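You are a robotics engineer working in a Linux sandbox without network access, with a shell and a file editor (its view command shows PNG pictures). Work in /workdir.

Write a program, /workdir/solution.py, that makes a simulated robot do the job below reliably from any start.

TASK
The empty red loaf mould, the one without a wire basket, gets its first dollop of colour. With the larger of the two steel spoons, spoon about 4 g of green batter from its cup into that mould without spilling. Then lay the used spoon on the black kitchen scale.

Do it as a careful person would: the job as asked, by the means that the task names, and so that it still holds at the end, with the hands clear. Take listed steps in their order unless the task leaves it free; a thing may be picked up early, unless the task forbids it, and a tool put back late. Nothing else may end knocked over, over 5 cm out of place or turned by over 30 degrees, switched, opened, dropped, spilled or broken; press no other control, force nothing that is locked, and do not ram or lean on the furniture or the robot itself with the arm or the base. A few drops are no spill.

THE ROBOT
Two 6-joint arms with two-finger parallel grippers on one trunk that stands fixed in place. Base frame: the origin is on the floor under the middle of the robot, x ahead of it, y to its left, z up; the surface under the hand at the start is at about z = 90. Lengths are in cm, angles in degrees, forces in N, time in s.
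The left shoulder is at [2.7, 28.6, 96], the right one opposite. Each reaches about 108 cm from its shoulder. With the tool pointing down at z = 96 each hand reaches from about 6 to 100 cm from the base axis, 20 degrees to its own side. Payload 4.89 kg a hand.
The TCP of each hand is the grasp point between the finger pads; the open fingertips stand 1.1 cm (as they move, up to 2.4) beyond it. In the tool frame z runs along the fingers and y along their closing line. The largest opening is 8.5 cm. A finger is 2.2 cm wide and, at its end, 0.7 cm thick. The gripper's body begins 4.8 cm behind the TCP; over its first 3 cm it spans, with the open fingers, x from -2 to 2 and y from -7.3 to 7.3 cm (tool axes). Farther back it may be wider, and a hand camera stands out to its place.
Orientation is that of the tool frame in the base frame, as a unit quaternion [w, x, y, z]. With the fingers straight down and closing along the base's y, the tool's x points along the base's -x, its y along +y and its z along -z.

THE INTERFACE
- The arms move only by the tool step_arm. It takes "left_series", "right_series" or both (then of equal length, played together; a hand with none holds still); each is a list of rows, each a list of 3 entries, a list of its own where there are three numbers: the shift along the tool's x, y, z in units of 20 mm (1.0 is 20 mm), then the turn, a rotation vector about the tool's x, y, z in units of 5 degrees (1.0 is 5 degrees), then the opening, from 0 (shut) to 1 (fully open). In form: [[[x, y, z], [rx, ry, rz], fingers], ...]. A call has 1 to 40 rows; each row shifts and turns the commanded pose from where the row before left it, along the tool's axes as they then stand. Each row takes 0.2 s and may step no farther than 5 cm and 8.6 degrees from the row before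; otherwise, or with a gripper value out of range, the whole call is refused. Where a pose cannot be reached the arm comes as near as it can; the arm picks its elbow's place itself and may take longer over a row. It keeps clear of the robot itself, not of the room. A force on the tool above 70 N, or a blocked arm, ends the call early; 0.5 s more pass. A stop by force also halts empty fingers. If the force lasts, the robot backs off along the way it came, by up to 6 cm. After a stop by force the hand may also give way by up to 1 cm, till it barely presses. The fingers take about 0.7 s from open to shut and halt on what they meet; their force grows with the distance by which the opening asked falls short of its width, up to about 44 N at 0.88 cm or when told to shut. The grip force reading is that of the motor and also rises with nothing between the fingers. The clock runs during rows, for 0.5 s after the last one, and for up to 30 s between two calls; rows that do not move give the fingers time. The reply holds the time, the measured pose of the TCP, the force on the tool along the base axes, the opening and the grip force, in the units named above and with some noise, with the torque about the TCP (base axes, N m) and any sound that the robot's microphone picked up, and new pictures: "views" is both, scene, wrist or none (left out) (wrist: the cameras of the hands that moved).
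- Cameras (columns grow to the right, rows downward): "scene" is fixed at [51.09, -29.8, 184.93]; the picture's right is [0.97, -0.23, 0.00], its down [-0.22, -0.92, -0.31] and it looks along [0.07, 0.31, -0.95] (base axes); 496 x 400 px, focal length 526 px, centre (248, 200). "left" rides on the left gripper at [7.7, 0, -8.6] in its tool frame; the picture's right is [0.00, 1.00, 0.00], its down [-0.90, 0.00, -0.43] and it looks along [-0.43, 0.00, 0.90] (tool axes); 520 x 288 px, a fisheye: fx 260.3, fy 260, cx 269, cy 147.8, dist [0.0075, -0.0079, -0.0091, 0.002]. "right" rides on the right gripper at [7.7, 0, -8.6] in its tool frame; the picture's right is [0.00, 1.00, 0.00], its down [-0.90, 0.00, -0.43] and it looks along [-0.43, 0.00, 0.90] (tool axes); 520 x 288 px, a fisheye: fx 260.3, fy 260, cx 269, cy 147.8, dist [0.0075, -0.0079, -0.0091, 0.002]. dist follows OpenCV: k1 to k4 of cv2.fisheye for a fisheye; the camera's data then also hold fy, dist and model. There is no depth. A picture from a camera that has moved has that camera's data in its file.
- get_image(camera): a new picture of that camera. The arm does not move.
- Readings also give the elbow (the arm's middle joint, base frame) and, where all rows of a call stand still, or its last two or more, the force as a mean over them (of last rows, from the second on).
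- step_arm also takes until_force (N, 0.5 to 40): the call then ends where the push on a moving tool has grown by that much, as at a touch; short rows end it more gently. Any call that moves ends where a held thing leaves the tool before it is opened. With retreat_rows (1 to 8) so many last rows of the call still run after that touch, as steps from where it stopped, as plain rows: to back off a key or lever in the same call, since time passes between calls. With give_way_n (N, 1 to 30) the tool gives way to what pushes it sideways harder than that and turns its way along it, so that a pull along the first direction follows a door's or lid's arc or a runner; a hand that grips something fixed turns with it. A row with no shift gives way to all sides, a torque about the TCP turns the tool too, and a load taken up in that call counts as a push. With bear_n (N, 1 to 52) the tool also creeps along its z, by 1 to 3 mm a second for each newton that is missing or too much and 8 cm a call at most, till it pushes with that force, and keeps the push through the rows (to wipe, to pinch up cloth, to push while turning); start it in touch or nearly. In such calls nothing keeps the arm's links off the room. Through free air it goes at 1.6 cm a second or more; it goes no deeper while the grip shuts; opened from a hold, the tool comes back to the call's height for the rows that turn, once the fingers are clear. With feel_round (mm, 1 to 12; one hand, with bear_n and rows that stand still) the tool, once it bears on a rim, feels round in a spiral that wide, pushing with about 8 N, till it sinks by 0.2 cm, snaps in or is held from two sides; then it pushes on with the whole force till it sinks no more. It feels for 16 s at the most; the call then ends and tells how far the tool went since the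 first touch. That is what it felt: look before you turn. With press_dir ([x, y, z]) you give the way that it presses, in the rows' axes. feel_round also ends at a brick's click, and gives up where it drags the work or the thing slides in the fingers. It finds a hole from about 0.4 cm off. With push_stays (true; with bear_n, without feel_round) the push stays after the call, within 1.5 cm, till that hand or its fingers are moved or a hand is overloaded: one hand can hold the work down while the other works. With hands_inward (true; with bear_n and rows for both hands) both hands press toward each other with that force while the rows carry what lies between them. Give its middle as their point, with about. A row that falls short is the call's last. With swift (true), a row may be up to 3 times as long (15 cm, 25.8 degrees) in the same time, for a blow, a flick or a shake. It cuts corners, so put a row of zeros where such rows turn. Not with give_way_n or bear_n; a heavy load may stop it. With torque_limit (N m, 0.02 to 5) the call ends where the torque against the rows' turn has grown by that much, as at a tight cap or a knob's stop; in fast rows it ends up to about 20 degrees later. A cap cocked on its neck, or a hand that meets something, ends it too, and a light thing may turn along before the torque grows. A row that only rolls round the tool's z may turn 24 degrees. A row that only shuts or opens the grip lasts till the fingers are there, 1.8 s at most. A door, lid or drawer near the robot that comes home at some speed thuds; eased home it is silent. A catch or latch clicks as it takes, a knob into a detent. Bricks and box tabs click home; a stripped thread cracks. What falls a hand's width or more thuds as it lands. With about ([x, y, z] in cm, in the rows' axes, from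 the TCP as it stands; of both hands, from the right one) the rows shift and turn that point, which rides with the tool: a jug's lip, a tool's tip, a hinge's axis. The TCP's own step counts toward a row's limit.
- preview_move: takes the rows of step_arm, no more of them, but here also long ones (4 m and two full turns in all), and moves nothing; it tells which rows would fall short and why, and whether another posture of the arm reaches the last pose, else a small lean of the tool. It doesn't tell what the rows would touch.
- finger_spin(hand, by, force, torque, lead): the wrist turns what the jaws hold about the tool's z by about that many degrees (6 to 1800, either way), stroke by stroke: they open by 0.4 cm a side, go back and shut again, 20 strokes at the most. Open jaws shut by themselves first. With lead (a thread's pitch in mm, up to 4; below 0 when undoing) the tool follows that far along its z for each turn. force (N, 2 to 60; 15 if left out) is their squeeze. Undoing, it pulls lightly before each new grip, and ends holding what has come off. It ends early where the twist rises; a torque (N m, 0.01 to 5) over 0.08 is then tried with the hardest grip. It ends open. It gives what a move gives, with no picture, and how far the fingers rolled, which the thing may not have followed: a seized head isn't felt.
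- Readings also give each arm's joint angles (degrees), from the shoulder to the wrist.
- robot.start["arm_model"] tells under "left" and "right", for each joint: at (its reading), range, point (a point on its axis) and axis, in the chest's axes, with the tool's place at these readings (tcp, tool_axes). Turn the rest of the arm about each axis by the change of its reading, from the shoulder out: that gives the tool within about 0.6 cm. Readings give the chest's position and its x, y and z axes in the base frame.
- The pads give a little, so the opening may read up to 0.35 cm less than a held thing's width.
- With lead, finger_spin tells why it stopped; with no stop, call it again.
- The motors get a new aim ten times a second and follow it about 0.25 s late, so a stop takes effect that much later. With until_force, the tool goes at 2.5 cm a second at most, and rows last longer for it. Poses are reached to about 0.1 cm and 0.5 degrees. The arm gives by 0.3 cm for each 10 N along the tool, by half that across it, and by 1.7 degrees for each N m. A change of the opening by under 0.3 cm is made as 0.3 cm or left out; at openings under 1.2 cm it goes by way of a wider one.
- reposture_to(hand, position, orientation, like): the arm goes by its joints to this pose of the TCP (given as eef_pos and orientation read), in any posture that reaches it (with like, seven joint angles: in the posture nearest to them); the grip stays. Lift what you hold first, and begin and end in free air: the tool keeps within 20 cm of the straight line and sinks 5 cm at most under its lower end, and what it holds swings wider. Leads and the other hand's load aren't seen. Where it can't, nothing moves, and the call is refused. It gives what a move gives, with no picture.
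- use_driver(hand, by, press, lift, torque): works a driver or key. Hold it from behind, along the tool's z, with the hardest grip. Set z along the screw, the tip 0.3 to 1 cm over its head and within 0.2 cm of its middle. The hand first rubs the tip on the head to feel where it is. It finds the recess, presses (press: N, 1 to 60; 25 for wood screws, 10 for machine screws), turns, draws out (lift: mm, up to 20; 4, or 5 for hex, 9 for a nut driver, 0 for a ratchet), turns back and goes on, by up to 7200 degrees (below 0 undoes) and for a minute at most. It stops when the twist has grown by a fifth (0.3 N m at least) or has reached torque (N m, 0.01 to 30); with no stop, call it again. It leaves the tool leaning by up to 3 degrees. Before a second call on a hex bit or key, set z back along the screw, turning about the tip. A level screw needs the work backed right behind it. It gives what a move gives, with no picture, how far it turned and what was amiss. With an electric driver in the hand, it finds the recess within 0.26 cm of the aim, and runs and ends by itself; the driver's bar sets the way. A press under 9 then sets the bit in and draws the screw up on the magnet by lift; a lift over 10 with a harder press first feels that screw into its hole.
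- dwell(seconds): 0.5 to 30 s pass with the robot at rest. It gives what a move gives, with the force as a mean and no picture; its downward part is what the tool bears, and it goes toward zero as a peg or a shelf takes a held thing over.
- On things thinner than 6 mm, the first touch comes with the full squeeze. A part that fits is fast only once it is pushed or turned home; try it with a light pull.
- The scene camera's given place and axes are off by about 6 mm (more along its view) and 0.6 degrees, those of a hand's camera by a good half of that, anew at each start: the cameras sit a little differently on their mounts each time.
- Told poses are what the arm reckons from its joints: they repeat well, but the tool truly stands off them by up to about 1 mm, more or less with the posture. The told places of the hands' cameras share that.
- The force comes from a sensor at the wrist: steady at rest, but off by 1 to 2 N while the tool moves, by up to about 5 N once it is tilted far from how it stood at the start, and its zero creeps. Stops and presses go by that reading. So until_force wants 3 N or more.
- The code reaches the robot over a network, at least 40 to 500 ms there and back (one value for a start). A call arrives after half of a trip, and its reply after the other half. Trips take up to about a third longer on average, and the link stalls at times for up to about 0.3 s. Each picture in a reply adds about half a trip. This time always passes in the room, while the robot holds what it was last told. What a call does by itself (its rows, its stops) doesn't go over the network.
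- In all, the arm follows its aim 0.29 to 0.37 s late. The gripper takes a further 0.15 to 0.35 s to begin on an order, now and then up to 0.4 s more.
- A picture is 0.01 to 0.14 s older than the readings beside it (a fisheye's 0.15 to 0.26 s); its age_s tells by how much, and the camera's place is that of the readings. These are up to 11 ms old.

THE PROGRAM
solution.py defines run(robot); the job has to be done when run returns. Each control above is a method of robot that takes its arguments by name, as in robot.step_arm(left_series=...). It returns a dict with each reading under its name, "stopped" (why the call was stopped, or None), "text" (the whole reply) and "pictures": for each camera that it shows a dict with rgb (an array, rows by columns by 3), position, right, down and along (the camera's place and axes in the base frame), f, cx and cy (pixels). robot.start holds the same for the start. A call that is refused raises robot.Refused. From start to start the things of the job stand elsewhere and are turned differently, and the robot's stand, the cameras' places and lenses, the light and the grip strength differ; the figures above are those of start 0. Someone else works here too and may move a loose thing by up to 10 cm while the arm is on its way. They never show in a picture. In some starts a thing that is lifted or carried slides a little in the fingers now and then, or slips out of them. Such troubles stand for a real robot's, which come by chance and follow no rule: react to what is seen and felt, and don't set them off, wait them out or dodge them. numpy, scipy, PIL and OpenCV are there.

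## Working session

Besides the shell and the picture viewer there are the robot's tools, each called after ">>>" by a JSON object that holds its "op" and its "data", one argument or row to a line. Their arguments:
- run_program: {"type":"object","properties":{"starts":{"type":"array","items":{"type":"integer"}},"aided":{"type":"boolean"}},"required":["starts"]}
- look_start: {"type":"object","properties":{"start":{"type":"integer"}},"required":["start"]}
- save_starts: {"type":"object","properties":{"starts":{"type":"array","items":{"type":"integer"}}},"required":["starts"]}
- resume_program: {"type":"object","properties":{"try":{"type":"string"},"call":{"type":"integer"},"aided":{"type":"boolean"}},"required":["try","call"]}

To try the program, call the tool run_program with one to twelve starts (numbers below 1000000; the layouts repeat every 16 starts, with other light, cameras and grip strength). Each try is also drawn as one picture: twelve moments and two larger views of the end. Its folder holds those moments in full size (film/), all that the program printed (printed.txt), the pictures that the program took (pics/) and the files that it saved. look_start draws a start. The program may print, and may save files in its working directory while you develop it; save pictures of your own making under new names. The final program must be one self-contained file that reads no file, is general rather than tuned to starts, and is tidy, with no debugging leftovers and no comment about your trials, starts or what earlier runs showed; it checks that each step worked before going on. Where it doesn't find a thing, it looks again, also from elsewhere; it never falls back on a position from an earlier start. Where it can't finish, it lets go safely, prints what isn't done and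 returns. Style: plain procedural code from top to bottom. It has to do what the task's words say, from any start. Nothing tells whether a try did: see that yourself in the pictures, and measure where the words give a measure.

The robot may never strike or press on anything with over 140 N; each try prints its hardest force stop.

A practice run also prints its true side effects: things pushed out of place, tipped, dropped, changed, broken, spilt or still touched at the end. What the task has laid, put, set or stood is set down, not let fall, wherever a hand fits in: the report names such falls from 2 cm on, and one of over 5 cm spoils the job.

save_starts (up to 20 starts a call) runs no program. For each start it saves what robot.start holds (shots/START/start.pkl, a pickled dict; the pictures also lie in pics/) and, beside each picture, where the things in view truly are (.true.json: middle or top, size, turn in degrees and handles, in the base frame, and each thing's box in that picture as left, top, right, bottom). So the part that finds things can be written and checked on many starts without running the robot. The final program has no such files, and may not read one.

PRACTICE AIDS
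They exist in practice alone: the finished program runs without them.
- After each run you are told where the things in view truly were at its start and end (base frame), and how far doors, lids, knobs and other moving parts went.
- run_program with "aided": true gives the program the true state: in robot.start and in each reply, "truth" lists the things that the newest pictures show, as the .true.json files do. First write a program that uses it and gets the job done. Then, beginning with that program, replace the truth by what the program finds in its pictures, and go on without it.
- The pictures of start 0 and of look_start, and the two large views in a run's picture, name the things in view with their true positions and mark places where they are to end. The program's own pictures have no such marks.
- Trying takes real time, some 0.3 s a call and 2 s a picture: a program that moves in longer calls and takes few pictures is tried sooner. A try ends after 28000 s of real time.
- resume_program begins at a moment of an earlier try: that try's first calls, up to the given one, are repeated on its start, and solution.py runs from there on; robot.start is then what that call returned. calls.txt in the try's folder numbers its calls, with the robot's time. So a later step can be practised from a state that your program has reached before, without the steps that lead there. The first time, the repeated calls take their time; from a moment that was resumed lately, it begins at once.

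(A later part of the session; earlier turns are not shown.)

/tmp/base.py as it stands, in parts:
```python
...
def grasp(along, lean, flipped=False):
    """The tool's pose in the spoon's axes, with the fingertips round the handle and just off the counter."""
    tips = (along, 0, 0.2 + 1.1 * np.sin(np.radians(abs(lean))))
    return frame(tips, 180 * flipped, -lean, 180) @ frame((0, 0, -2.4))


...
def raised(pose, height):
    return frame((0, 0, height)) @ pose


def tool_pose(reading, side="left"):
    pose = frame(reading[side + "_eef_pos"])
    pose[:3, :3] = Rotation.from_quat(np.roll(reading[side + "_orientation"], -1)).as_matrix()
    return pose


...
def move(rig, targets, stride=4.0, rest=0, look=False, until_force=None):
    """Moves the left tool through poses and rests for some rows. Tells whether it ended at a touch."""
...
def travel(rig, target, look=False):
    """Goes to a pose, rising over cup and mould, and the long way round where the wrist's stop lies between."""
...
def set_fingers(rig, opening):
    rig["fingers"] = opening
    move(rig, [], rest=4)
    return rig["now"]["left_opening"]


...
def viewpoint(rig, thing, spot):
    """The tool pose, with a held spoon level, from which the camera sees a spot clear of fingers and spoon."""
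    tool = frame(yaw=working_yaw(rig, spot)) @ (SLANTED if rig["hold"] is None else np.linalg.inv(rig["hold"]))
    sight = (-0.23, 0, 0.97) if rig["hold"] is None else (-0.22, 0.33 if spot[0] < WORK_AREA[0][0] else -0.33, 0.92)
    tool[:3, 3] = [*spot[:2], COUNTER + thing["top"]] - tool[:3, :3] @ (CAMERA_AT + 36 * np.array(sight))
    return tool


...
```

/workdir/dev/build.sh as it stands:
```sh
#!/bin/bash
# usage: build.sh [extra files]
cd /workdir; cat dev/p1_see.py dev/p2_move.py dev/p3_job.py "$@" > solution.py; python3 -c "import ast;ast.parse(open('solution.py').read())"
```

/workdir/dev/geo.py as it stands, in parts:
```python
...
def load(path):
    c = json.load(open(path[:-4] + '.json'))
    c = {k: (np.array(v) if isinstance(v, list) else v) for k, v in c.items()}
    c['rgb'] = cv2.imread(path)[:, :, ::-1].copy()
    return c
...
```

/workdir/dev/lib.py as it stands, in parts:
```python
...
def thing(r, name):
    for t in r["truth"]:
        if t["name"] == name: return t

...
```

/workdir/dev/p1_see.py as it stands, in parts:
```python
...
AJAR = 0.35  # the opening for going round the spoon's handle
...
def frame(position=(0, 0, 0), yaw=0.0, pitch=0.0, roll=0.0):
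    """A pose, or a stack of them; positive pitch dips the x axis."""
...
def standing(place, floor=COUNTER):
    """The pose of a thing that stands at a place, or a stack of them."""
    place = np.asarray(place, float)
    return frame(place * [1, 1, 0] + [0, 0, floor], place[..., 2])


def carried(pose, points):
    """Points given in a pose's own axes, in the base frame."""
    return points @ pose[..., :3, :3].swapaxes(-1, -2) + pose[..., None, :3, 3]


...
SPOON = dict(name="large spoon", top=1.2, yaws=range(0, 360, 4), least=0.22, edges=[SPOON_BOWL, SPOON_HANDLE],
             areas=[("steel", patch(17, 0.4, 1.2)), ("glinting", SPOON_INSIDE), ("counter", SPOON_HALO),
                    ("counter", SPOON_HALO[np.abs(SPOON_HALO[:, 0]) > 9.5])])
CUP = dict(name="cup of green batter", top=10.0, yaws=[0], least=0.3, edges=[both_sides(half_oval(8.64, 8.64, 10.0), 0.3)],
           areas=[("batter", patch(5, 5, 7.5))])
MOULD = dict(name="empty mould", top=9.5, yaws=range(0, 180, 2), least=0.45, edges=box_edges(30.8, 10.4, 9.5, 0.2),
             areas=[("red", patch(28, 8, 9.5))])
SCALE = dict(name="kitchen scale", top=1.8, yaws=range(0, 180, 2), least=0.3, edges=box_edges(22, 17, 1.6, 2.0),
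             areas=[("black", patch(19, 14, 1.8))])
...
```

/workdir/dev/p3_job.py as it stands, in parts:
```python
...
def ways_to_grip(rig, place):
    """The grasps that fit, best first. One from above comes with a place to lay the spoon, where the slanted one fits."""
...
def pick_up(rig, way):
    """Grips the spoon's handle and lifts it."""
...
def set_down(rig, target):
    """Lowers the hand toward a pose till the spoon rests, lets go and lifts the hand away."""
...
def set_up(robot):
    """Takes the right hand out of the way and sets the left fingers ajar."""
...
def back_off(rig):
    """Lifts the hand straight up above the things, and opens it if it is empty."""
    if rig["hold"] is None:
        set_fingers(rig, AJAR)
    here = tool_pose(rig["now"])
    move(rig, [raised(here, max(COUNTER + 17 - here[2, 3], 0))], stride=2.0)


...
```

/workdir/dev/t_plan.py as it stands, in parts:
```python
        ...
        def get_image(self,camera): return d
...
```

```bash
cd /workdir; cat dev/p3_job.py; cat dev/dbg.py; cat dev/fake.py
```

```text
# ---------------------------------------------------------------- taking the spoon

def room_to_grip(rig, place, way):
    """The clearance of a grasp of the spoon, allowing for some error in its yaw; negative if the arm cannot do it."""
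    targets = [standing(place + [0, 0, turn]) @ way for turn in (-3, 3)]
    return min(clearance(rig, pose) for pose in [*targets, raised(targets[0], LIFT)])


def can_grip_slanted(rig, place):
    """Only with the wrist on the robot's side of the spoon, clear of tall things, and on the working side of its stop."""
    off_working = (place[2] - working_yaw(rig, place) + 180) % 360 - 180
    return np.cos(np.radians(place[2])) > 0.55 and off_working < 30 and room_to_grip(rig, place, SLANTED) > 1.5


def free_places(rig, place):
    """Places on the bare counter where the spoon could lie with its handle toward the robot, nearest first."""
    views = [hand_view(rig), scene_view(rig)]
    cup, scale = (rig["places"][thing["name"]] for thing in (CUP, SCALE))
    taken = np.vstack([carried(standing(place), SPOON_HANDLE[0]), carried(standing(cup), CUP["edges"][0][0]),
                       carried(standing(scale), SCALE["edges"][1][0])])
    grid = np.meshgrid(place[0] + np.arange(-20, 21, 2), place[1] + np.arange(-24, 25, 2), [-45, -30])
    places = np.column_stack([values.ravel() for values in grid])
    points = carried(standing(places), patch(24, 7, 0))
    local = carried(np.linalg.inv(standing(place)), points)
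    bare = np.max([sample(view["kinds"]["counter"], *project(view, points)) for view in views], axis=0)
    bare[(np.abs(local[..., :2]) < (11, 3.5)).all(-1)] = 1
    inland = points[..., 0].min(-1) - taken[:, 0].min()
    cost = np.linalg.norm(places[:, :2] - place[:2], axis=1) + 150 * (1 - bare.mean(-1)) + 2 * np.maximum(2 - inland, 0)
    return [places[i] for i in np.argsort(cost) if inland[i] > -2 and bare[i].mean() > 0.7]


def ways_to_grip(rig, place):
    """The grasps that fit, best first. One from above comes with a place to lay the spoon, where the slanted one fits."""
    if can_grip_slanted(rig, place):
        yield SLANTED, place
    rooms = [min(room_to_grip(rig, place, way), 2.5) for way in FROM_ABOVE]
    goals = free_places(rig, place)[:40]
    for index in np.argsort(np.negative(rooms), kind="stable"):
        for goal in goals if rooms[index] > -0.5 else []:
            if room_to_grip(rig, goal, FROM_ABOVE[index]) > 1.5 and all(
                    can_grip_slanted(rig, goal + [0, 0, turn]) for turn in (-5, 5)):
                yield FROM_ABOVE[index], goal
                break


def pick_up(rig, way):
    """Grips the spoon's handle and lifts it."""
    target = standing(rig["places"][SPOON["name"]]) @ way
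    travel(rig, raised(target, LIFT))
    move(rig, [raised(target, 3.5)], look=True)
    if not still_there(rig, SPOON):
        raise Setback("the spoon is no longer where it was seen")
    spoon = standing(rig["places"][SPOON["name"]])
    target = spoon @ way
    rig["grasps_tried"] += 1
    move(rig, [raised(target, 2.0), raised(target, -0.6)], stride=0.3, until_force=4)
    height = tool_pose(rig["now"])[2, 3] - target[2, 3] + 0.25
    if height > 0.6:
        raise Setback("the fingers met something above the counter")
    move(rig, [raised(target, max(height, -0.1))])
    if not 0.5 < set_fingers(rig, 0.0) < 1.5:
        raise Setback("the fingers did not close on the handle")
    rig.update(hold=np.linalg.inv(tool_pose(rig["now"])) @ spoon, slip=np.zeros(6), grasps_tried=0)
    move(rig, [raised(target, 1.0), raised(target, 3.0)], stride=2.0)


def set_down(rig, target):
    """Lowers the hand toward a pose till the spoon rests, lets go and lifts the hand away."""
    travel(rig, raised(target, 3.0))
    for force in (3, 6):
        touched = move(rig, [raised(target, -1.2)], stride=0.25, until_force=force)
        height = tool_pose(rig["now"])[2, 3] - target[2, 3]
        if height < 0.8:
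            break
    if not touched or height > 2:
        raise Setback("the spoon did not come to rest where it should")
    rig["hold"] = None
    set_fingers(rig, AJAR)
    move(rig, [raised(tool_pose(rig["now"]), height) for height in (1.5, LIFT)], stride=2.5)


def take_spoon(rig):
    """Ends with the spoon in the slanted grasp. One that points the wrong way is laid round first, and one that
    leans to a side is laid flat, since it would turn over in the fingers."""
    for attempt in range(5):
        ways = list(islice(ways_to_grip(rig, locate(rig, SPOON)), rig["grasps_tried"] + 1))
        if not ways:
            raise Unfinished("there is no room to take the spoon by its handle")
        way, goal = ways[rig["grasps_tried"] % len(ways)]
        pick_up(rig, way)
        if way is SLANTED and measure_hold(rig) and abs(rig["slip"][5]) < 9 + 2 * attempt:
            return
        rig["places"][SPOON["name"]] = goal
        set_down(rig, standing(goal) @ frame(roll=-np.clip(rig["slip"][5], -15, 15)) @ way)
    raise Unfinished("the spoon does not sit well in the fingers")


# ---------------------------------------------------------------- spooning
# A stroke is a list of keys for the middle of the spoon's bowl: (rows to get there, ahead, height, pitch, roll).

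OVER_CUP = (5, -1.0, 13.5, 0, 0)
DIP = [(8, -1.0, 13.0, 50, 0), (5, 0.8, 5.6, 50, 0), (2, 0.8, 5.6, 50, 0), (3, 0.5, 8.7, 32, 0)]
OVER_MOULD = (6, 0, 13.7, 0, 0)
POUR = [(6, 0, 8.7, 25, 0), (12, -0.8, 7.4, 45, 80), (15, -0.8, 7.4, 45, 80), (12, 0, 8.7, 25, 0)]


def tool_for(rig, station, ahead, height, pitch, roll):
    """The tool pose that puts the spoon's bowl `ahead` of a station and at a height over it."""
    return station @ frame((ahead, 0, height), 0, pitch, roll) @ frame(-BOWL) @ np.linalg.inv(rig["hold"])


def plan_stroke(rig, options):
    """The tool poses of the first of some (station, stroke) options that leaves the arm room, else of the roomiest."""
    best = 0.0, None, None
    for station, keys in options:
        room = min(clearance(rig, tool_for(rig, station, *key[1:])) for key in keys)
        best = max(best, (room, station, np.array(keys)), key=lambda option: option[0])
        if room > 0.5:
            break
    _, station, keys = best
    if station is None:
        raise Unfinished("the arm has no room to work with the spoon")
    steps = [np.linspace(last[1:], key[1:], int(key[0]) + 1)[1:] for last, key in zip(keys, keys[1:])]
    return [tool_for(rig, station, *values) for values in np.vstack([keys[0, 1:], *steps])]


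def hover_over(rig, thing, options, *settings):
    """Brings the level bowl over a thing and makes sure of the thing's place and of the grip. Gives the stroke from there."""
    for _ in range(5):
        travel(rig, plan_stroke(rig, options(rig, *settings))[0], look=True)
        measure_hold(rig)
        if still_there(rig, thing):
            return plan_stroke(rig, options(rig, *settings))
        locate(rig, thing)
    raise Unfinished(f"the {thing['name']} does not stay where it is seen")


def ways_at_cup(rig, keys):
    cup = rig["places"][CUP["name"]]
    for rise in (0, 0.5, 1.0, 1.5):
        for turn in (0, 12, -12):
            yield standing([*cup[:2], working_yaw(rig, cup) + turn], COUNTER + rise), [OVER_CUP, *keys, OVER_CUP]


def ways_to_pour(rig):
    mould = standing(rig["places"][MOULD["name"]])
    for spot in carried(mould, np.array([[along, 0, 0] for along in (0, 4, -4, 8, -8)])):
        for rise in (0, 1.5, 3.0):
            for turn in (0, 10, -10, 18):
                yield standing([*spot[:2], working_yaw(rig, spot) + turn], COUNTER + rise), [OVER_MOULD, *POUR, OVER_MOULD]


def ways_to_lay(rig):
    """Across the middle of the pan, beyond the display; with the bowl a little down where the wrist needs to be higher."""
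    scale = standing(rig["places"][SCALE["name"]])
    pan = max(carried(scale, np.array([[1.8, 0, 0], [-1.8, 0, 0]])), key=lambda point: point[0])
    for pitch in range(0, 35, 4):
        for yaw in (-50, -60, -40, -70):
            yield standing([*pan[:2], yaw]), [(0, BOWL[0], 14, 0, 0), (1, BOWL[0], SCALE["top"] + BOWL[2], pitch, 0)]


def scoop(rig):
    """Fills the bowl and lets the excess run back into the cup; the steeper the tilt, the less stays on the spoon."""
    grams, tilt = 0.0, 30.0
    for attempt in range(8):
        drain = [(4, -1.0, 12.5, tilt, 0), (10, -1.0, 12.5, tilt, 0)]
        move(rig, hover_over(rig, CUP, ways_at_cup, DIP + drain if grams < WANTED_GRAMS else drain), look=True)
        measure_hold(rig)
        grams = measure_load(rig)
        if abs(grams - WANTED_GRAMS) < 0.55 + 0.1 * attempt:
            print(f"The spoon holds about {grams:.1f} g of batter.")
            return
        tilt = np.clip(tilt + np.clip(4 * (grams - WANTED_GRAMS), -7, 5), 12, 48)
    raise Unfinished("the spoon does not bring up the right amount of batter")


def dollop_in_mould(rig):
    """Looks for green on the mould's floor, if need be from either side of the spoon."""
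    here, mould = tool_pose(rig["now"]), standing(rig["places"][MOULD["name"]])
    for aside in (0, 3, -3):
        if aside:
            move(rig, [here @ frame((0, aside, 0))], look=True)
        if area_share(hand_view(rig), "green", patch(28, 8, 0.6, (57, 17)), mould) > 0.005:
            return True
    return False


def pour(rig):
    """Tips the batter into the mould, and checks that it has left the spoon and lies in there."""
    for _ in range(3):
        path = hover_over(rig, MOULD, ways_to_pour)
        rig["tipped"] = True
        move(rig, path, look=True)
        measure_hold(rig)
        if measure_load(rig) == 0:
            break
    else:
        raise Unfinished("the batter does not come off the spoon")
    if not dollop_in_mould(rig):
        raise Unfinished("no batter is to be seen in the mould")
    rig["served"] = True


def spoon_on_scale(rig):
    scale = rig["places"][SCALE["name"]]
    travel(rig, viewpoint(rig, SCALE, scale), look=True)
    return find(hand_view(rig), SPOON_ON_PAN, scale, (6, 4), COUNTER + SCALE["top"])[0][1] > SPOON_ON_PAN["least"]


def lay_on_scale(rig):
    set_down(rig, hover_over(rig, SCALE, ways_to_lay)[-1])
    if not spoon_on_scale(rig):
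        raise Setback("the spoon is not to be seen on the scale")


def put_back(rig):
    set_down(rig, standing(rig["places"][SPOON["name"]]) @ np.linalg.inv(rig["hold"]))


# ---------------------------------------------------------------- the job

def set_up(robot):
    """Takes the right hand out of the way and sets the left fingers ajar."""
    rig = dict(robot=robot, arm=arm_model(robot.start), camera_shift=measure_camera_shift(robot.start), places={},
               fingers=AJAR, hold=None, slip=np.zeros(6), grasps_tried=0, tipped=False, served=False)
    right = tool_pose(robot.start, "right")
    rows = rows_through(right, [frame(RIGHT_HAND_REST - right[:3, 3]) @ right], 1.0, 4.0)
    rig["now"] = robot.step_arm(right_series=rows, left_series=[[[0, 0, 0], [0, 0, 0], AJAR]] * len(rows))
    return rig


def back_off(rig):
    """Lifts the hand straight up above the things, and opens it if it is empty."""
    if rig["hold"] is None:
        set_fingers(rig, AJAR)
    here = tool_pose(rig["now"])
    move(rig, [raised(here, max(COUNTER + 17 - here[2, 3], 0))], stride=2.0)


def work(rig):
    """Does those steps of the job that are still open."""
    for thing in (SCALE, MOULD, CUP):
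        if thing["name"] not in rig["places"]:
            locate(rig, thing)
    if rig["hold"] is None:
        if rig["served"] and spoon_on_scale(rig):
            return
        take_spoon(rig)
    if not rig["tipped"]:
        scoop(rig)
    if not rig["served"]:
        pour(rig)
    lay_on_scale(rig)


def let_go(rig):
    """Frees the hand: a spoon that it still holds goes on the scale, or else back where it lay."""
    for put_away in (lay_on_scale, put_back):
        try:
            back_off(rig)
            if rig["hold"] is not None:
                put_away(rig)
                return put_away is lay_on_scale
        except (Setback, Unfinished, rig["robot"].Refused) as trouble:
            print("While letting go:", trouble)
    return False


def run(robot):
    rig = set_up(robot)
    for attempt in range(15):
        try:
            if attempt:
                back_off(rig)
            work(rig)
            print("The batter is in the mould and the spoon lies on the scale.")
            return
        except (Setback, robot.Refused) as setback:
            print("Setback:", setback)
        except Unfinished as reason:
            print("Giving up:", reason)
            break
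    laid = let_go(rig)
    if not rig["served"]:
        print("Not done: spooning the batter into the mould.")
    if not laid:
        print("Not done: laying the spoon on the scale.")


# ---- debug
import pickle, time as _time
np.set_printoptions(precision=2, suppress=True, linewidth=200)
_N = {'large spoon': 'spoon', 'cup of green batter': 'cup of green batter', 'empty mould': 'empty loaf mould', 'kitchen scale': 'kitchen scale'}
_n = [0]
def _truth(rig, name):
    return next((t for t in rig["now"].get("truth") or [] if t["name"] == _N.get(name, name)), None)
def _dump(rig, tag, **kw):
    _n[0] += 1
    pickle.dump(dict({k: v for k, v in rig.items() if k != "robot"}, **kw), open(f"d{_n[0]:02d}_{tag}.pkl", "wb"))
def _err(rig, thing, place):
    t = _truth(rig, thing["name"])
    if not t: return ""
    per = 360 if thing["name"] == "large spoon" else 1 if thing is CUP else 90
    return "err %s %.1f tilt %s" % (place[:2] - t["centre"][:2], (place[2] - t["yaw"] + per / 2) % per - per / 2, t.get("tilt"))
_find, _still, _move, _climb, _setup = find, still_there, move, climb, set_up
_rig, _last = {}, [0]
def climb(*a, **k):
    r = _climb(*a, **k); _last[0] = r; return r
def find(view, thing, *a, **k):
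    r = _find(view, thing, *a, **k); rig = _rig.get("r")
    hand = "dist" in view
    _log("find", "hand" if hand else "scene", thing["name"], r[0][0], "%.2f" % r[0][1], "next %.2f" % r[1][1], _err(rig, thing, r[0][0]) if hand else "")
    if hand: _dump(rig, "find_" + thing["name"].split()[-1], spot=a[0])
    return r
def still_there(rig, thing):
    _dump(rig, "near_" + thing["name"].split()[-1])
    r = _still(rig, thing)
    _log("near", thing["name"], _last[0][0], "%.2f" % _last[0][1], _err(rig, thing, _last[0][0]))
    return r
def move(rig, targets, **k):
    _rig["r"] = rig
    try:
        return _move(rig, targets, **k)
    finally:
        n = rig["now"]
        if n["stopped"] or k.get("until_force") or not targets:
            _log("  t", n["t"], np.array(n["left_eef_pos"]), "open", n["left_opening"], n["left_gripper_force"], "F", n["left_contact_force"], str(n["stopped"])[:60])
def set_up(robot):
    r = _setup(robot); _log("shift", r["camera_shift"]); return r

def _log(*a):
    open("log.txt", "a").write(" ".join(map(str, a)) + "\n")
_mh, _ml = measure_hold, measure_load
def measure_hold(rig):
    _dump(rig, "hold")
    r = _mh(rig); t = _truth(rig, "spoon"); P = tool_pose(rig["now"]) @ rig["hold"]
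    _log("hold t", rig["now"]["t"], r, rig["slip"], "%.2f" % _fits[-1], "open", rig["now"]["left_opening"], *(("centre err", carried(P, np.array([[0, 0, .9]]))[0] - t["centre"], "tilt", t["tilt"], "est %.0f" % np.degrees(np.arccos(P[2, 2]))) if t else ()))
    return r
def measure_load(rig):
    _dump(rig, "load")
    r = _ml(rig); _log("load %.2f" % r, "%.2f" % _fits[-1]); print("load %.2f" % r, end="; "); return r
_fits = []
def climb(*a, **k):
    r = _climb(*a, **k); _last[0] = r; _hist.append(r[1]); _fits.append(max(_hist[-4:])); return r
_hist = []
_dm, _sd = dollop_in_mould, set_down
def dollop_in_mould(rig):
    r = _dm(rig); _dump(rig, "dollop"); _log("dollop", r, rig["now"]["t"]); return r
def set_down(rig, target):
    _log("set_down", target[:3, 3], "lean %.0f" % np.degrees(np.arccos(-target[2, 2]))); return _sd(rig, target)
_ps = 0

_take = take_spoon
def take_spoon(rig):
    _take(rig)
    if "faked" not in rig:
        g = np.random.default_rng(int(rig["robot"].start["pictures"]["scene"]["rgb"][::7, ::7].sum()))
        rig["faked"] = k = int(g.integers(0, 5))
        if k < 3:
            a = g.uniform(0, 6.28); d = g.uniform(5, 10) * np.array([np.cos(a), np.sin(a), 0]) + [0, 0, g.uniform(-10, 10) * (k > 0)]
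            n = (CUP, MOULD, SCALE)[k]["name"]; rig["places"][n] = rig["places"][n] + d
            print("FAKE", n, d.round(1)); _log("FAKE", n, d)
```

```bash
cd /workdir; cat dev/v_dump.py; ls runs/015_start47; cat runs/015_start47/log.txt | head -60; dev/build.sh; cp solution.py /tmp/base.py
```

```text
import sys, pickle
sys.path.insert(0,'dev'); import geo
exec(open('/tmp/base.py').read())
np.set_printoptions(precision=2, suppress=True, linewidth=200)
TH={'spoon':(SPOON,'spoon',0),'batter':(CUP,'cup of green batter',0),'mould':(MOULD,'empty loaf mould',0),'scale':(SCALE,'kitchen scale',90)}
out=[]
for f in sys.argv[1:]:
    rig=pickle.load(open(f,'rb')); v=hand_view(rig)
    th,n,a=TH.get(f.split('_')[-1][:-4],TH['spoon'])
    t=next(t for t in rig['now']['truth'] if t['name']==n)
    pl,sc=refine(v,th,[*t['centre'][:2],t['yaw']+a]); P=standing(pl)[None]
    print(f,'%.2f'%sc,[edge_score(v,e,P).round(2) for e in th['edges']],[(k,area_share(v,k,p,P).round(2)) for k,p in th['areas']])
    im=np.clip(v['rgb'],0,255); im[v['valid']==0]=im[v['valid']==0]*[1,1,.6]+[0,0,70]; im=cv2.resize(np.clip(im,0,255).astype(np.uint8),None,fx=1.5,fy=1.5)
    for e in th['edges']:
        for u,w in zip(*project(v,carried(P[0],e[0][::2]))): cv2.circle(im,(int(u*1.5+.5),int(w*1.5+.5)),0,(255,0,0),1)
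    cv2.putText(im,f[9:],(3,15),0,.5,(255,255,0)); out.append(im)
geo.save('v/a.png',np.vstack([np.hstack(out[i:i+2]) for i in range(0,len(out),2)]))
calls.txt
d01_find_scale.pkl
d02_find_mould.pkl
d03_find_batter.pkl
d04_find_spoon.pkl
d05_find_spoon.pkl
d06_find_spoon.pkl
d07_find_spoon.pkl
d08_find_spoon.pkl
d09_find_spoon.pkl
d10_find_spoon.pkl
d11_find_spoon.pkl
d12_find_spoon.pkl
d13_find_spoon.pkl
d14_find_spoon.pkl
d15_find_spoon.pkl
d16_find_spoon.pkl
d17_find_spoon.pkl
d18_find_spoon.pkl
d19_find_spoon.pkl
d20_find_spoon.pkl
film
film.png
log.txt
pics
printed.txt
solution.py
shift [-0.23 -0.02  0.94]
find scene kitchen scale [ 75.33 -31.62 179.3 ] 0.80 next 0.17 
find hand kitchen scale [ 75.03 -31.99   0.15] 0.67 next 0.23 err [0.03 0.01] 0.1 tilt 0
find scene empty mould [ 85.27  -2.76 103.3 ] 0.78 next 0.42 
find hand empty mould [ 84.87  -2.59 103.92] 0.65 next 0.28 err [0.07 0.01] 0.9 tilt 0
find scene cup of green batter [65.77 -4.45  0.  ] 0.82 next 0.64 
find hand cup of green batter [65.41 -4.46  0.  ] 0.89 next 0.20 err [0.11 0.04] 0.0 tilt 0
find scene large spoon [66.42 34.45 37.18] 0.37 next 0.18 
find hand large spoon [65.41 34.66 38.25] 0.18 next 0.15 err [-0.09 -0.04] -1.7 tilt 0
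find hand large spoon [ 77.07 -23.79 349.83] 0.08 next 0.08 err [ 11.57 -58.49] -50.2 tilt 0
find hand large spoon [ 54.33  10.87 285.9 ] 0.12 next 0.11 err [-11.17 -23.83] -114.1 tilt 0
find hand large spoon [65.81 34.93 40.31] 0.41 next 0.16 err [0.31 0.23] 0.3 tilt 0
find hand large spoon [65.56 34.72 38.13] 0.19 next 0.10 err [0.06 0.02] -1.9 tilt 0
find hand large spoon [ 57.54   1.19 280.34] 0.08 next 0.06 err [ -7.96 -33.51] -119.7 tilt 0
find hand large spoon [ 72.88 -22.73 185.22] 0.09 next 0.06 err [  7.38 -57.43] 145.2 tilt 0
find scene large spoon [66.45 34.47 37.5 ] 0.35 next 0.17 
find hand large spoon [65.44 34.72 38.18] 0.19 next 0.14 err [-0.06  0.02] -1.8 tilt 0
find hand large spoon [ 57.79 -39.   278.51] 0.08 next 0.08 err [ -7.71 -73.7 ] -121.5 tilt 0
find hand large spoon [ 56.71 -21.3  264.8 ] 0.20 next 0.12 err [ -8.79 -56.  ] -135.2 tilt 0
find hand large spoon [ 55.   -23.09 281.32] 0.11 next 0.11 err [-10.5  -57.79] -118.7 tilt 0
find hand large spoon [ 56.42  75.59 264.05] 0.29 next 0.11 err [-9.08 40.89] -135.9 tilt 0
find hand large spoon [55.2  68.91 99.1 ] 0.16 next 0.14 err [-10.3   34.21] 59.1 tilt 0
find hand large spoon [56.18 84.06 99.38] 0.13 next 0.13 err [-9.32 49.36] 59.4 tilt 0
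find hand large spoon [ 77.03  39.99 186.82] 0.12 next 0.12 err [11.53  5.29] 146.8 tilt 0
find hand large spoon [ 93.76  18.03 286.85] 0.06 next 0.05 err [ 28.26 -16.67] -113.1 tilt 0
find hand large spoon [ 71.56 -22.21 359.08] 0.11 next 0.08 err [  6.06 -56.91] -40.9 tilt 0
  t 108.8 [ 78.82   5.7  111.73] open 2.95 0.0 F [-1.2, 0.6, 1.4] None
  t 111.3 [ 78.82   5.7  111.73] open 2.95 0.0 F [-1.5, 0.7, 1.7] None
```

```bash
cd /workdir; R=runs/015_start47; python3 dev/v_dump.py $R/d04_find_spoon.pkl $R/d07_find_spoon.pkl; python3 - <<'E'
import pickle,cv2,numpy as np
a=cv2.imread('/workdir/v/a.png')
r=pickle.load(open('/workdir/runs/015_start47/d15_find_spoon.pkl','rb'))
b=cv2.resize(r['now']['pictures']['left']['rgb'][...,::-1],None,fx=1.5,fy=1.5)
r=pickle.load(open('/workdir/runs/015_start47/d13_find_spoon.pkl','rb'))
c=cv2.resize(r['now']['pictures']['left']['rgb'][...,::-1],None,fx=1.5,fy=1.5)
cv2.imwrite('/workdir/v/a.png',np.vstack([a,np.hstack([b,c])]))
E
```

```text
runs/015_start47/d04_find_spoon.pkl 0.18 [array([0.38]), array([0.41])] [('steel', array([1.], dtype=float32)), ('glinting', array([0.91], dtype=float32)), ('counter', array([0.76], dtype=float32)), ('counter', array([0.72], dtype=float32))]
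runs/015_start47/d07_find_spoon.pkl 0.41 [array([0.47]), array([0.56])] [('steel', array([1.], dtype=float32)), ('glinting', array([0.96], dtype=float32)), ('counter', array([0.88], dtype=float32)), ('counter', array([0.96], dtype=float32))]
```

View /workdir/v/a.png

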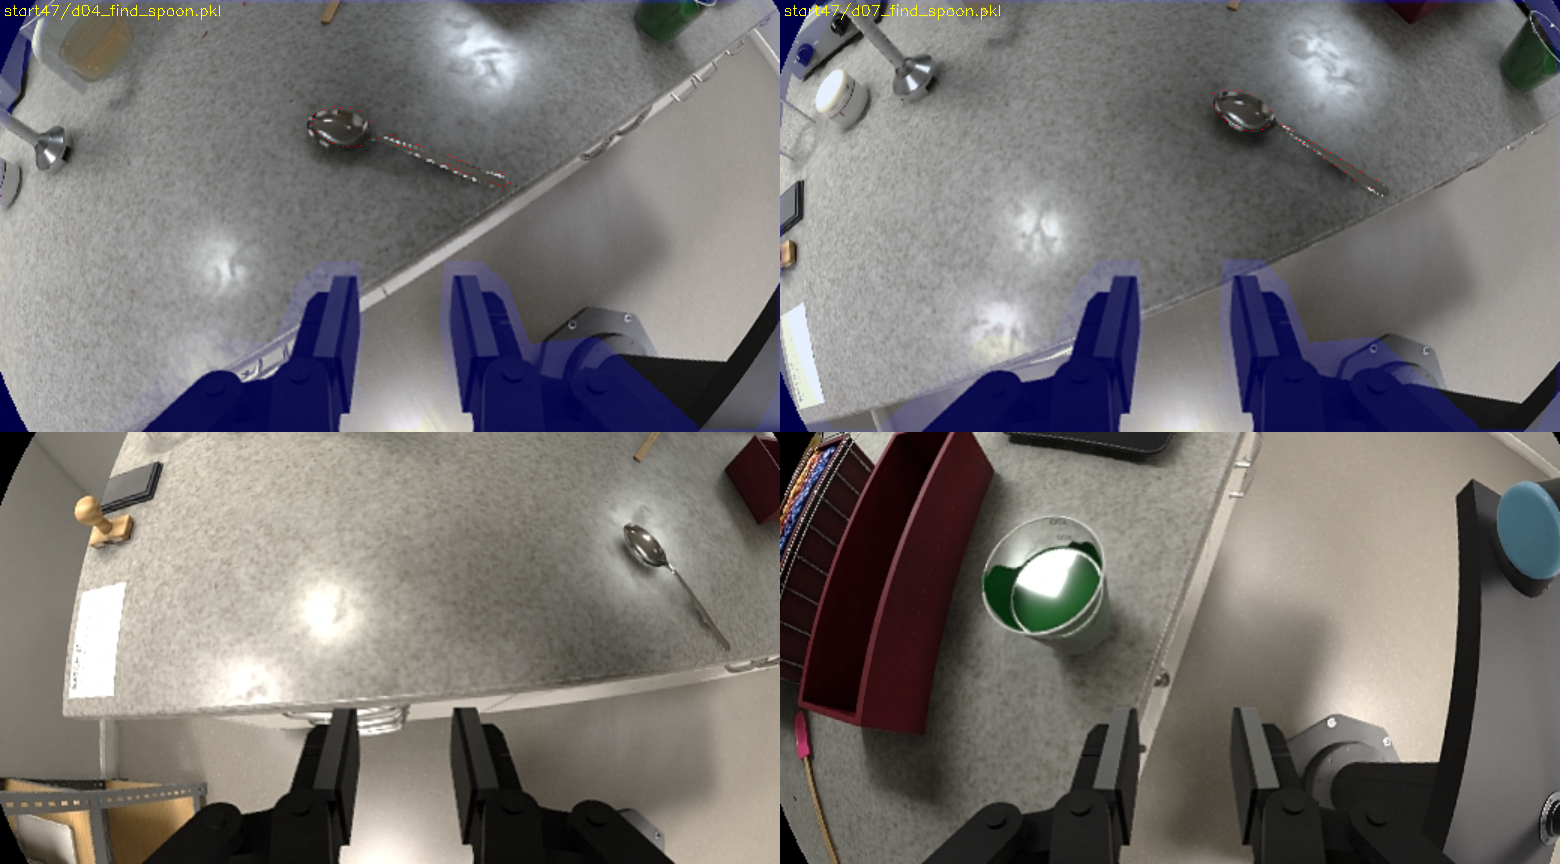

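```bash
cd /workdir; for s in 5 18 24 29 32 33 36 38 39 42 44; do echo "== $s: $(grep -v '^$' runs/015_start$s/printed.txt | cut -c1-110 | tr '\n' '|' | cut -c1-700)"; done; grep -h "^hold" runs/015_start32/log.txt | cut -c1-150;  grep -h "^hold" runs/015_start39/log.txt | cut -c1-150
```

```text
== 5: Setback: the spoon has slipped out of the fingers|FAKE kitchen scale [4.7 6.8 6.6]|Setback: the spoon has slipped out of the fingers|Setback: the spoon has slipped out of the fingers|Setback: the spoon has slipped out of the fingers|load 5.40; load 4.62; The spoon holds about 4.6 g of batter.|load 0.00; The batter is in the mould and the spoon lies on the scale.|
== 18: load 6.50; load 6.00; load 5.21; load 2.08; load 4.84; The spoon holds about 4.8 g of batter.|load 0.00; The batter is in the mould and the spoon lies on the scale.|
== 24: FAKE cup of green batter [1.3 7.7 0. ]|load 0.00; load 0.00; load 0.00; load 0.00; Giving up: the arm has no room to work with the spoon|While letting go: the arm has no room to work with the spoon|While letting go: a pose is out of reach|Not done: spooning the batter into the mould.|Not done: laying the spoon on the scale.|
== 29: Setback: the spoon has slipped out of the fingers|FAKE kitchen scale [ 7.4  2.7 -1.2]|Setback: the spoon has slipped out of the fingers|load 1.94; load 0.00; load 0.00; load 0.00; load 0.00; load 0.00; load 0.00; load 0.00; Giving up: the spoon d|Not done: spooning the batter into the mould.|
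== 32: load 4.90; load 3.88; The spoon holds about 3.9 g of batter.|load 0.00; Setback: the spoon has slipped out of the fingers|The batter is in the mould and the spoon lies on the scale.|
== 33: Setback: the spoon has slipped out of the fingers|load 6.32; load 5.40; load 4.11; The spoon holds about 4.1 g of batter.|load 0.00; The batter is in the mould and the spoon lies on the scale.|
== 36: FAKE cup of green batter [3.4 9.2 0. ]|load 6.58; load 4.79; load 3.83; The spoon holds about 3.8 g of batter.|load 0.00; The batter is in the mould and the spoon lies on the scale.|
== 38: FAKE empty mould [-0.4  9.9  2.9]|Setback: the spoon has slipped out of the fingers|Setback: the spoon has slipped out of the fingers|load 5.73; load 3.64; The spoon holds about 3.6 g of batter.|Setback: the spoon has slipped out of the fingers|Setback: the hand fell short of its aim|Setback: the hand fell short of its aim|Setback: the hand fell short of its aim|Setback: the hand fell short of its aim|Setback: the hand fell short of its aim|Setback: the hand fell short of its aim|Setback: the hand fell short of its aim|Giving up: the large spoon was not found|Not done: spooning the batter into the mould.|Not done: laying the spoon on the scale.|
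== 39: Setback: the spoon is no longer where it was seen|load 6.54; load 6.41; load 6.67; load 3.28; The spoon holds about 3.3 g of batter.|load 0.00; Setback: the spoon did not come to rest where it should|Setback: the spoon has slipped out of the fingers|The batter is in the mould and the spoon lies on the scale.|
== 42: FAKE cup of green batter [-1.1  6.7  0. ]|load 5.11; load 5.11; load 4.78; load 3.84; The spoon holds about 3.8 g of batter.|load 0.00; The batter is in the mould and the spoon lies on the scale.|
== 44: load 5.02; load 5.60; load 4.11; The spoon holds about 4.1 g of batter.|load 0.00; Setback: the spoon did not come to rest where it should|The batter is in the mould and the spoon lies on the scale.|
hold t 91.2 True [-0.15  0.04  0.07  0.24 -1.1   0.14] 0.66 open 1.01 centre err [ 0.12 -0.01  0.11] tilt 3 est 1
hold t 96.1 True [-0.08 -0.07 -0.1   0.82  2.15 -6.05] 0.64 open 1.01 centre err [ 0.05 -0.13  0.11] tilt 5 est 7
hold t 105.7 True [-0.1   0.08  0.05  0.1   6.19 -2.43] 0.69 open 1.01 centre err [ 0.15 -0.07  0.18] tilt 10 est 6
hold t 108.3 True [ 0.1   0.06  0.05  0.78 10.63  1.14] 0.61 open 1.01 centre err [ 0.17 -0.25 -0.  ] tilt 5 est 6
hold t 115.3 True [ 0.08  0.04 -0.01  0.45  9.14  1.69] 0.66 open 1.01 centre err [ 0.17 -0.26  0.03] tilt 5 est 2
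hold t 118.6 True [-0.25  0.05  0.01  0.53 10.11 -0.4 ] 0.59 open 0.97 centre err [ 0.1  -0.08  0.17] tilt 1 est 2
hold t 131.9 True [-0.92  0.03  0.02  0.86 17.3   1.87] 0.63 open 0.94 centre err [-0.04  0.05  0.38] tilt 9 est 8
hold t 136.7 True [-0.96  0.09 -0.05  0.55 24.36  1.44] 0.72 open 0.94 centre err [ 0.09 -0.03  0.27] tilt 6 est 7
hold t 111.0 True [ 0.24 -0.14  0.06  1.02  0.71 -1.55] 0.55 open 1.03 centre err [-0.07 -0.22  0.  ] tilt 5 est 2
hold t 116.8 True [-0.35 -0.14 -0.02  0.26  2.37  0.37] 0.68 open 1.01 centre err [-0.21  0.11  0.08] tilt 7 est 2
hold t 126.4 True [-0.57 -0.11  0.03  0.34 10.17  4.04] 0.60 open 0.96 centre err [-0.17  0.01  0.03] tilt 6 est 9
hold t 128.8 True [-0.38 -0.24 -0.01  0.96 10.37  0.15] 0.67 open 0.96 centre err [-0.14 -0.2   0.07] tilt 4 est 4
hold t 135.6 True [-0.49 -0.09  0.08  0.07 13.5   4.82] 0.61 open 0.96 centre err [-0.01 -0.16  0.15] tilt 4 est 6
hold t 137.6 True [-0.63 -0.13 -0.11  0.16 12.6   1.48] 0.65 open 0.96 centre err [-0.17 -0.08 -0.06] tilt 5 est 4
hold t 145.3 True [-0.71 -0.19 -0.   -0.15 14.54 -0.84] 0.67 open 0.91 centre err [-0.13 -0.25  0.19] tilt 2 est 3
hold t 147.3 True [-0.54 -0.2  -0.2  -0.08 14.81 -2.24] 0.61 open 0.91 centre err [ 0.03 -0.38  0.02] tilt 5 est 2
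hold t 155.0 True [-1.34 -0.19 -0.01 -0.11 16.98 -1.99] 0.61 open 0.89 centre err [-0.24  0.05  0.19] tilt 6 est 2
hold t 158.3 True [-1.29 -0.09 -0.11 -0.62 15.35  4.7 ] 0.68 open 0.89 centre err [-0.2  -0.05  0.1 ] tilt 6 est 7
hold t 171.4 True [-1.88 -0.11  0.04 -0.2  18.65  3.73] 0.63 open 0.89 centre err [-0.29  0.18  0.19] tilt 4 est 3
hold t 176.3 True [-2.78 -0.16 -0.06  0.16 24.43  2.07] 0.61 open 0.79 centre err [-0.27  0.11 -0.05] tilt 8 est 6
hold t 188.1 True [-2.64  0.01  0.04 -0.65 15.69  4.86] 0.48 open 0.79 centre err [-0.13  0.23  0.24] tilt 9 est 9
```

```bash
cd /workdir; cat > dev/x4.py <<'E'

# ---- experiment: grips
np.set_printoptions(precision=2, suppress=True, linewidth=200)
_N = {'large spoon': 'spoon', 'cup of green batter': 'cup of green batter', 'empty mould': 'empty loaf mould', 'kitchen scale': 'kitchen scale'}
def _log(*a):
    open("log.txt", "a").write(" ".join(map(str, a)) + "\n")
def _t(reading, name):
    return next((t for t in reading.get("truth") or [] if t["name"] == _N[name]), None)
def locate(rig, thing):
    if thing["name"] in rig["places"]:
        travel(rig, viewpoint(rig, thing, rig["places"][thing["name"]]), look=True)
    t = _t(rig["now"], thing["name"]) or _t(rig["robot"].get_image(camera="scene"), thing["name"])
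    rig["places"][thing["name"]] = p = np.array([*t["centre"][:2], t["yaw"] + 90 * (thing is SCALE)], float)
    if thing is SPOON: _log("   lies", p, "tilt", t["tilt"])
    return p
def state(rig, tag):
    t = _t(rig["now"], "large spoon"); T = tool_pose(rig["now"])
    if not t: return _log("  ", tag, "unseen")
    S = T @ np.linalg.inv(SLANTED)
    _log("  ", tag, "t", rig["now"]["t"], "centre", carried(np.linalg.inv(S), np.array([t["centre"]]))[0] - [0, 0, .9], "tilt", t["tilt"], "open", rig["now"]["left_opening"], rig["now"]["left_gripper_force"])
def run(robot):
    global GRIP_AT, SLANTED, FROM_ABOVE
    rig = set_up(robot)
    for th in (SCALE, MOULD, CUP):
        t = _t(robot.start, th["name"]); rig["places"][th["name"]] = np.array([*t["centre"][:2], t["yaw"] + 90 * (th is SCALE)], float)
    t = _t(robot.start, "large spoon"); rig["places"]["large spoon"] = np.array([*t["centre"][:2], t["yaw"]], float)
    k = int(robot.start["pictures"]["scene"]["rgb"][::7, ::7].sum()) % 3
    for g in np.roll([1.9, 0.3, -2.6] * 2, k):
        GRIP_AT, SLANTED = g, grasp(g, 40)
        FROM_ABOVE = [grasp(along, lean, flipped) for lean in (0, 20, -20) for along in (1.5, 0.3, -2.6) for flipped in (False, True)]
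        _log("GRIP", g)
        for attempt in range(5):
            try:
                way, goal = next(ways_to_grip(rig, locate(rig, SPOON)))
                pick_up(rig, way)
                if way is not SLANTED:
                    rig["places"][SPOON["name"]] = goal
                    set_down(rig, standing(goal) @ way); _log("   turned"); continue
                move(rig, [], look=True); state(rig, "lifted")
                home = standing(rig["places"]["large spoon"]) @ SLANTED
                for i in range(2):
                    move(rig, [raised(home, 14)] + [raised(home, 14) @ frame((0, d, 0)) for d in (6, -6, 6, -6, 0)], stride=0.7, look=True); state(rig, "carried")
                set_down(rig, home); _log("   laid"); break
            except (Setback, Unfinished, StopIteration) as s:
                _log("   SETBACK", "t", rig["now"]["t"], s, "z %.1f" % rig["now"]["left_eef_pos"][2], "open", rig["now"]["left_opening"]); back_off(rig)
                if rig["hold"] is not None:
                    rig["hold"] = None; set_fingers(rig, AJAR)
E
sed -i 's/if not 0.5 < set_fingers(rig, 0.0) < 1.5:/if not 0.38 < set_fingers(rig, 0.0) < 1.5:/' dev/p3_job.py
dev/build.sh dev/x4.py
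```

```text
(no output)
```

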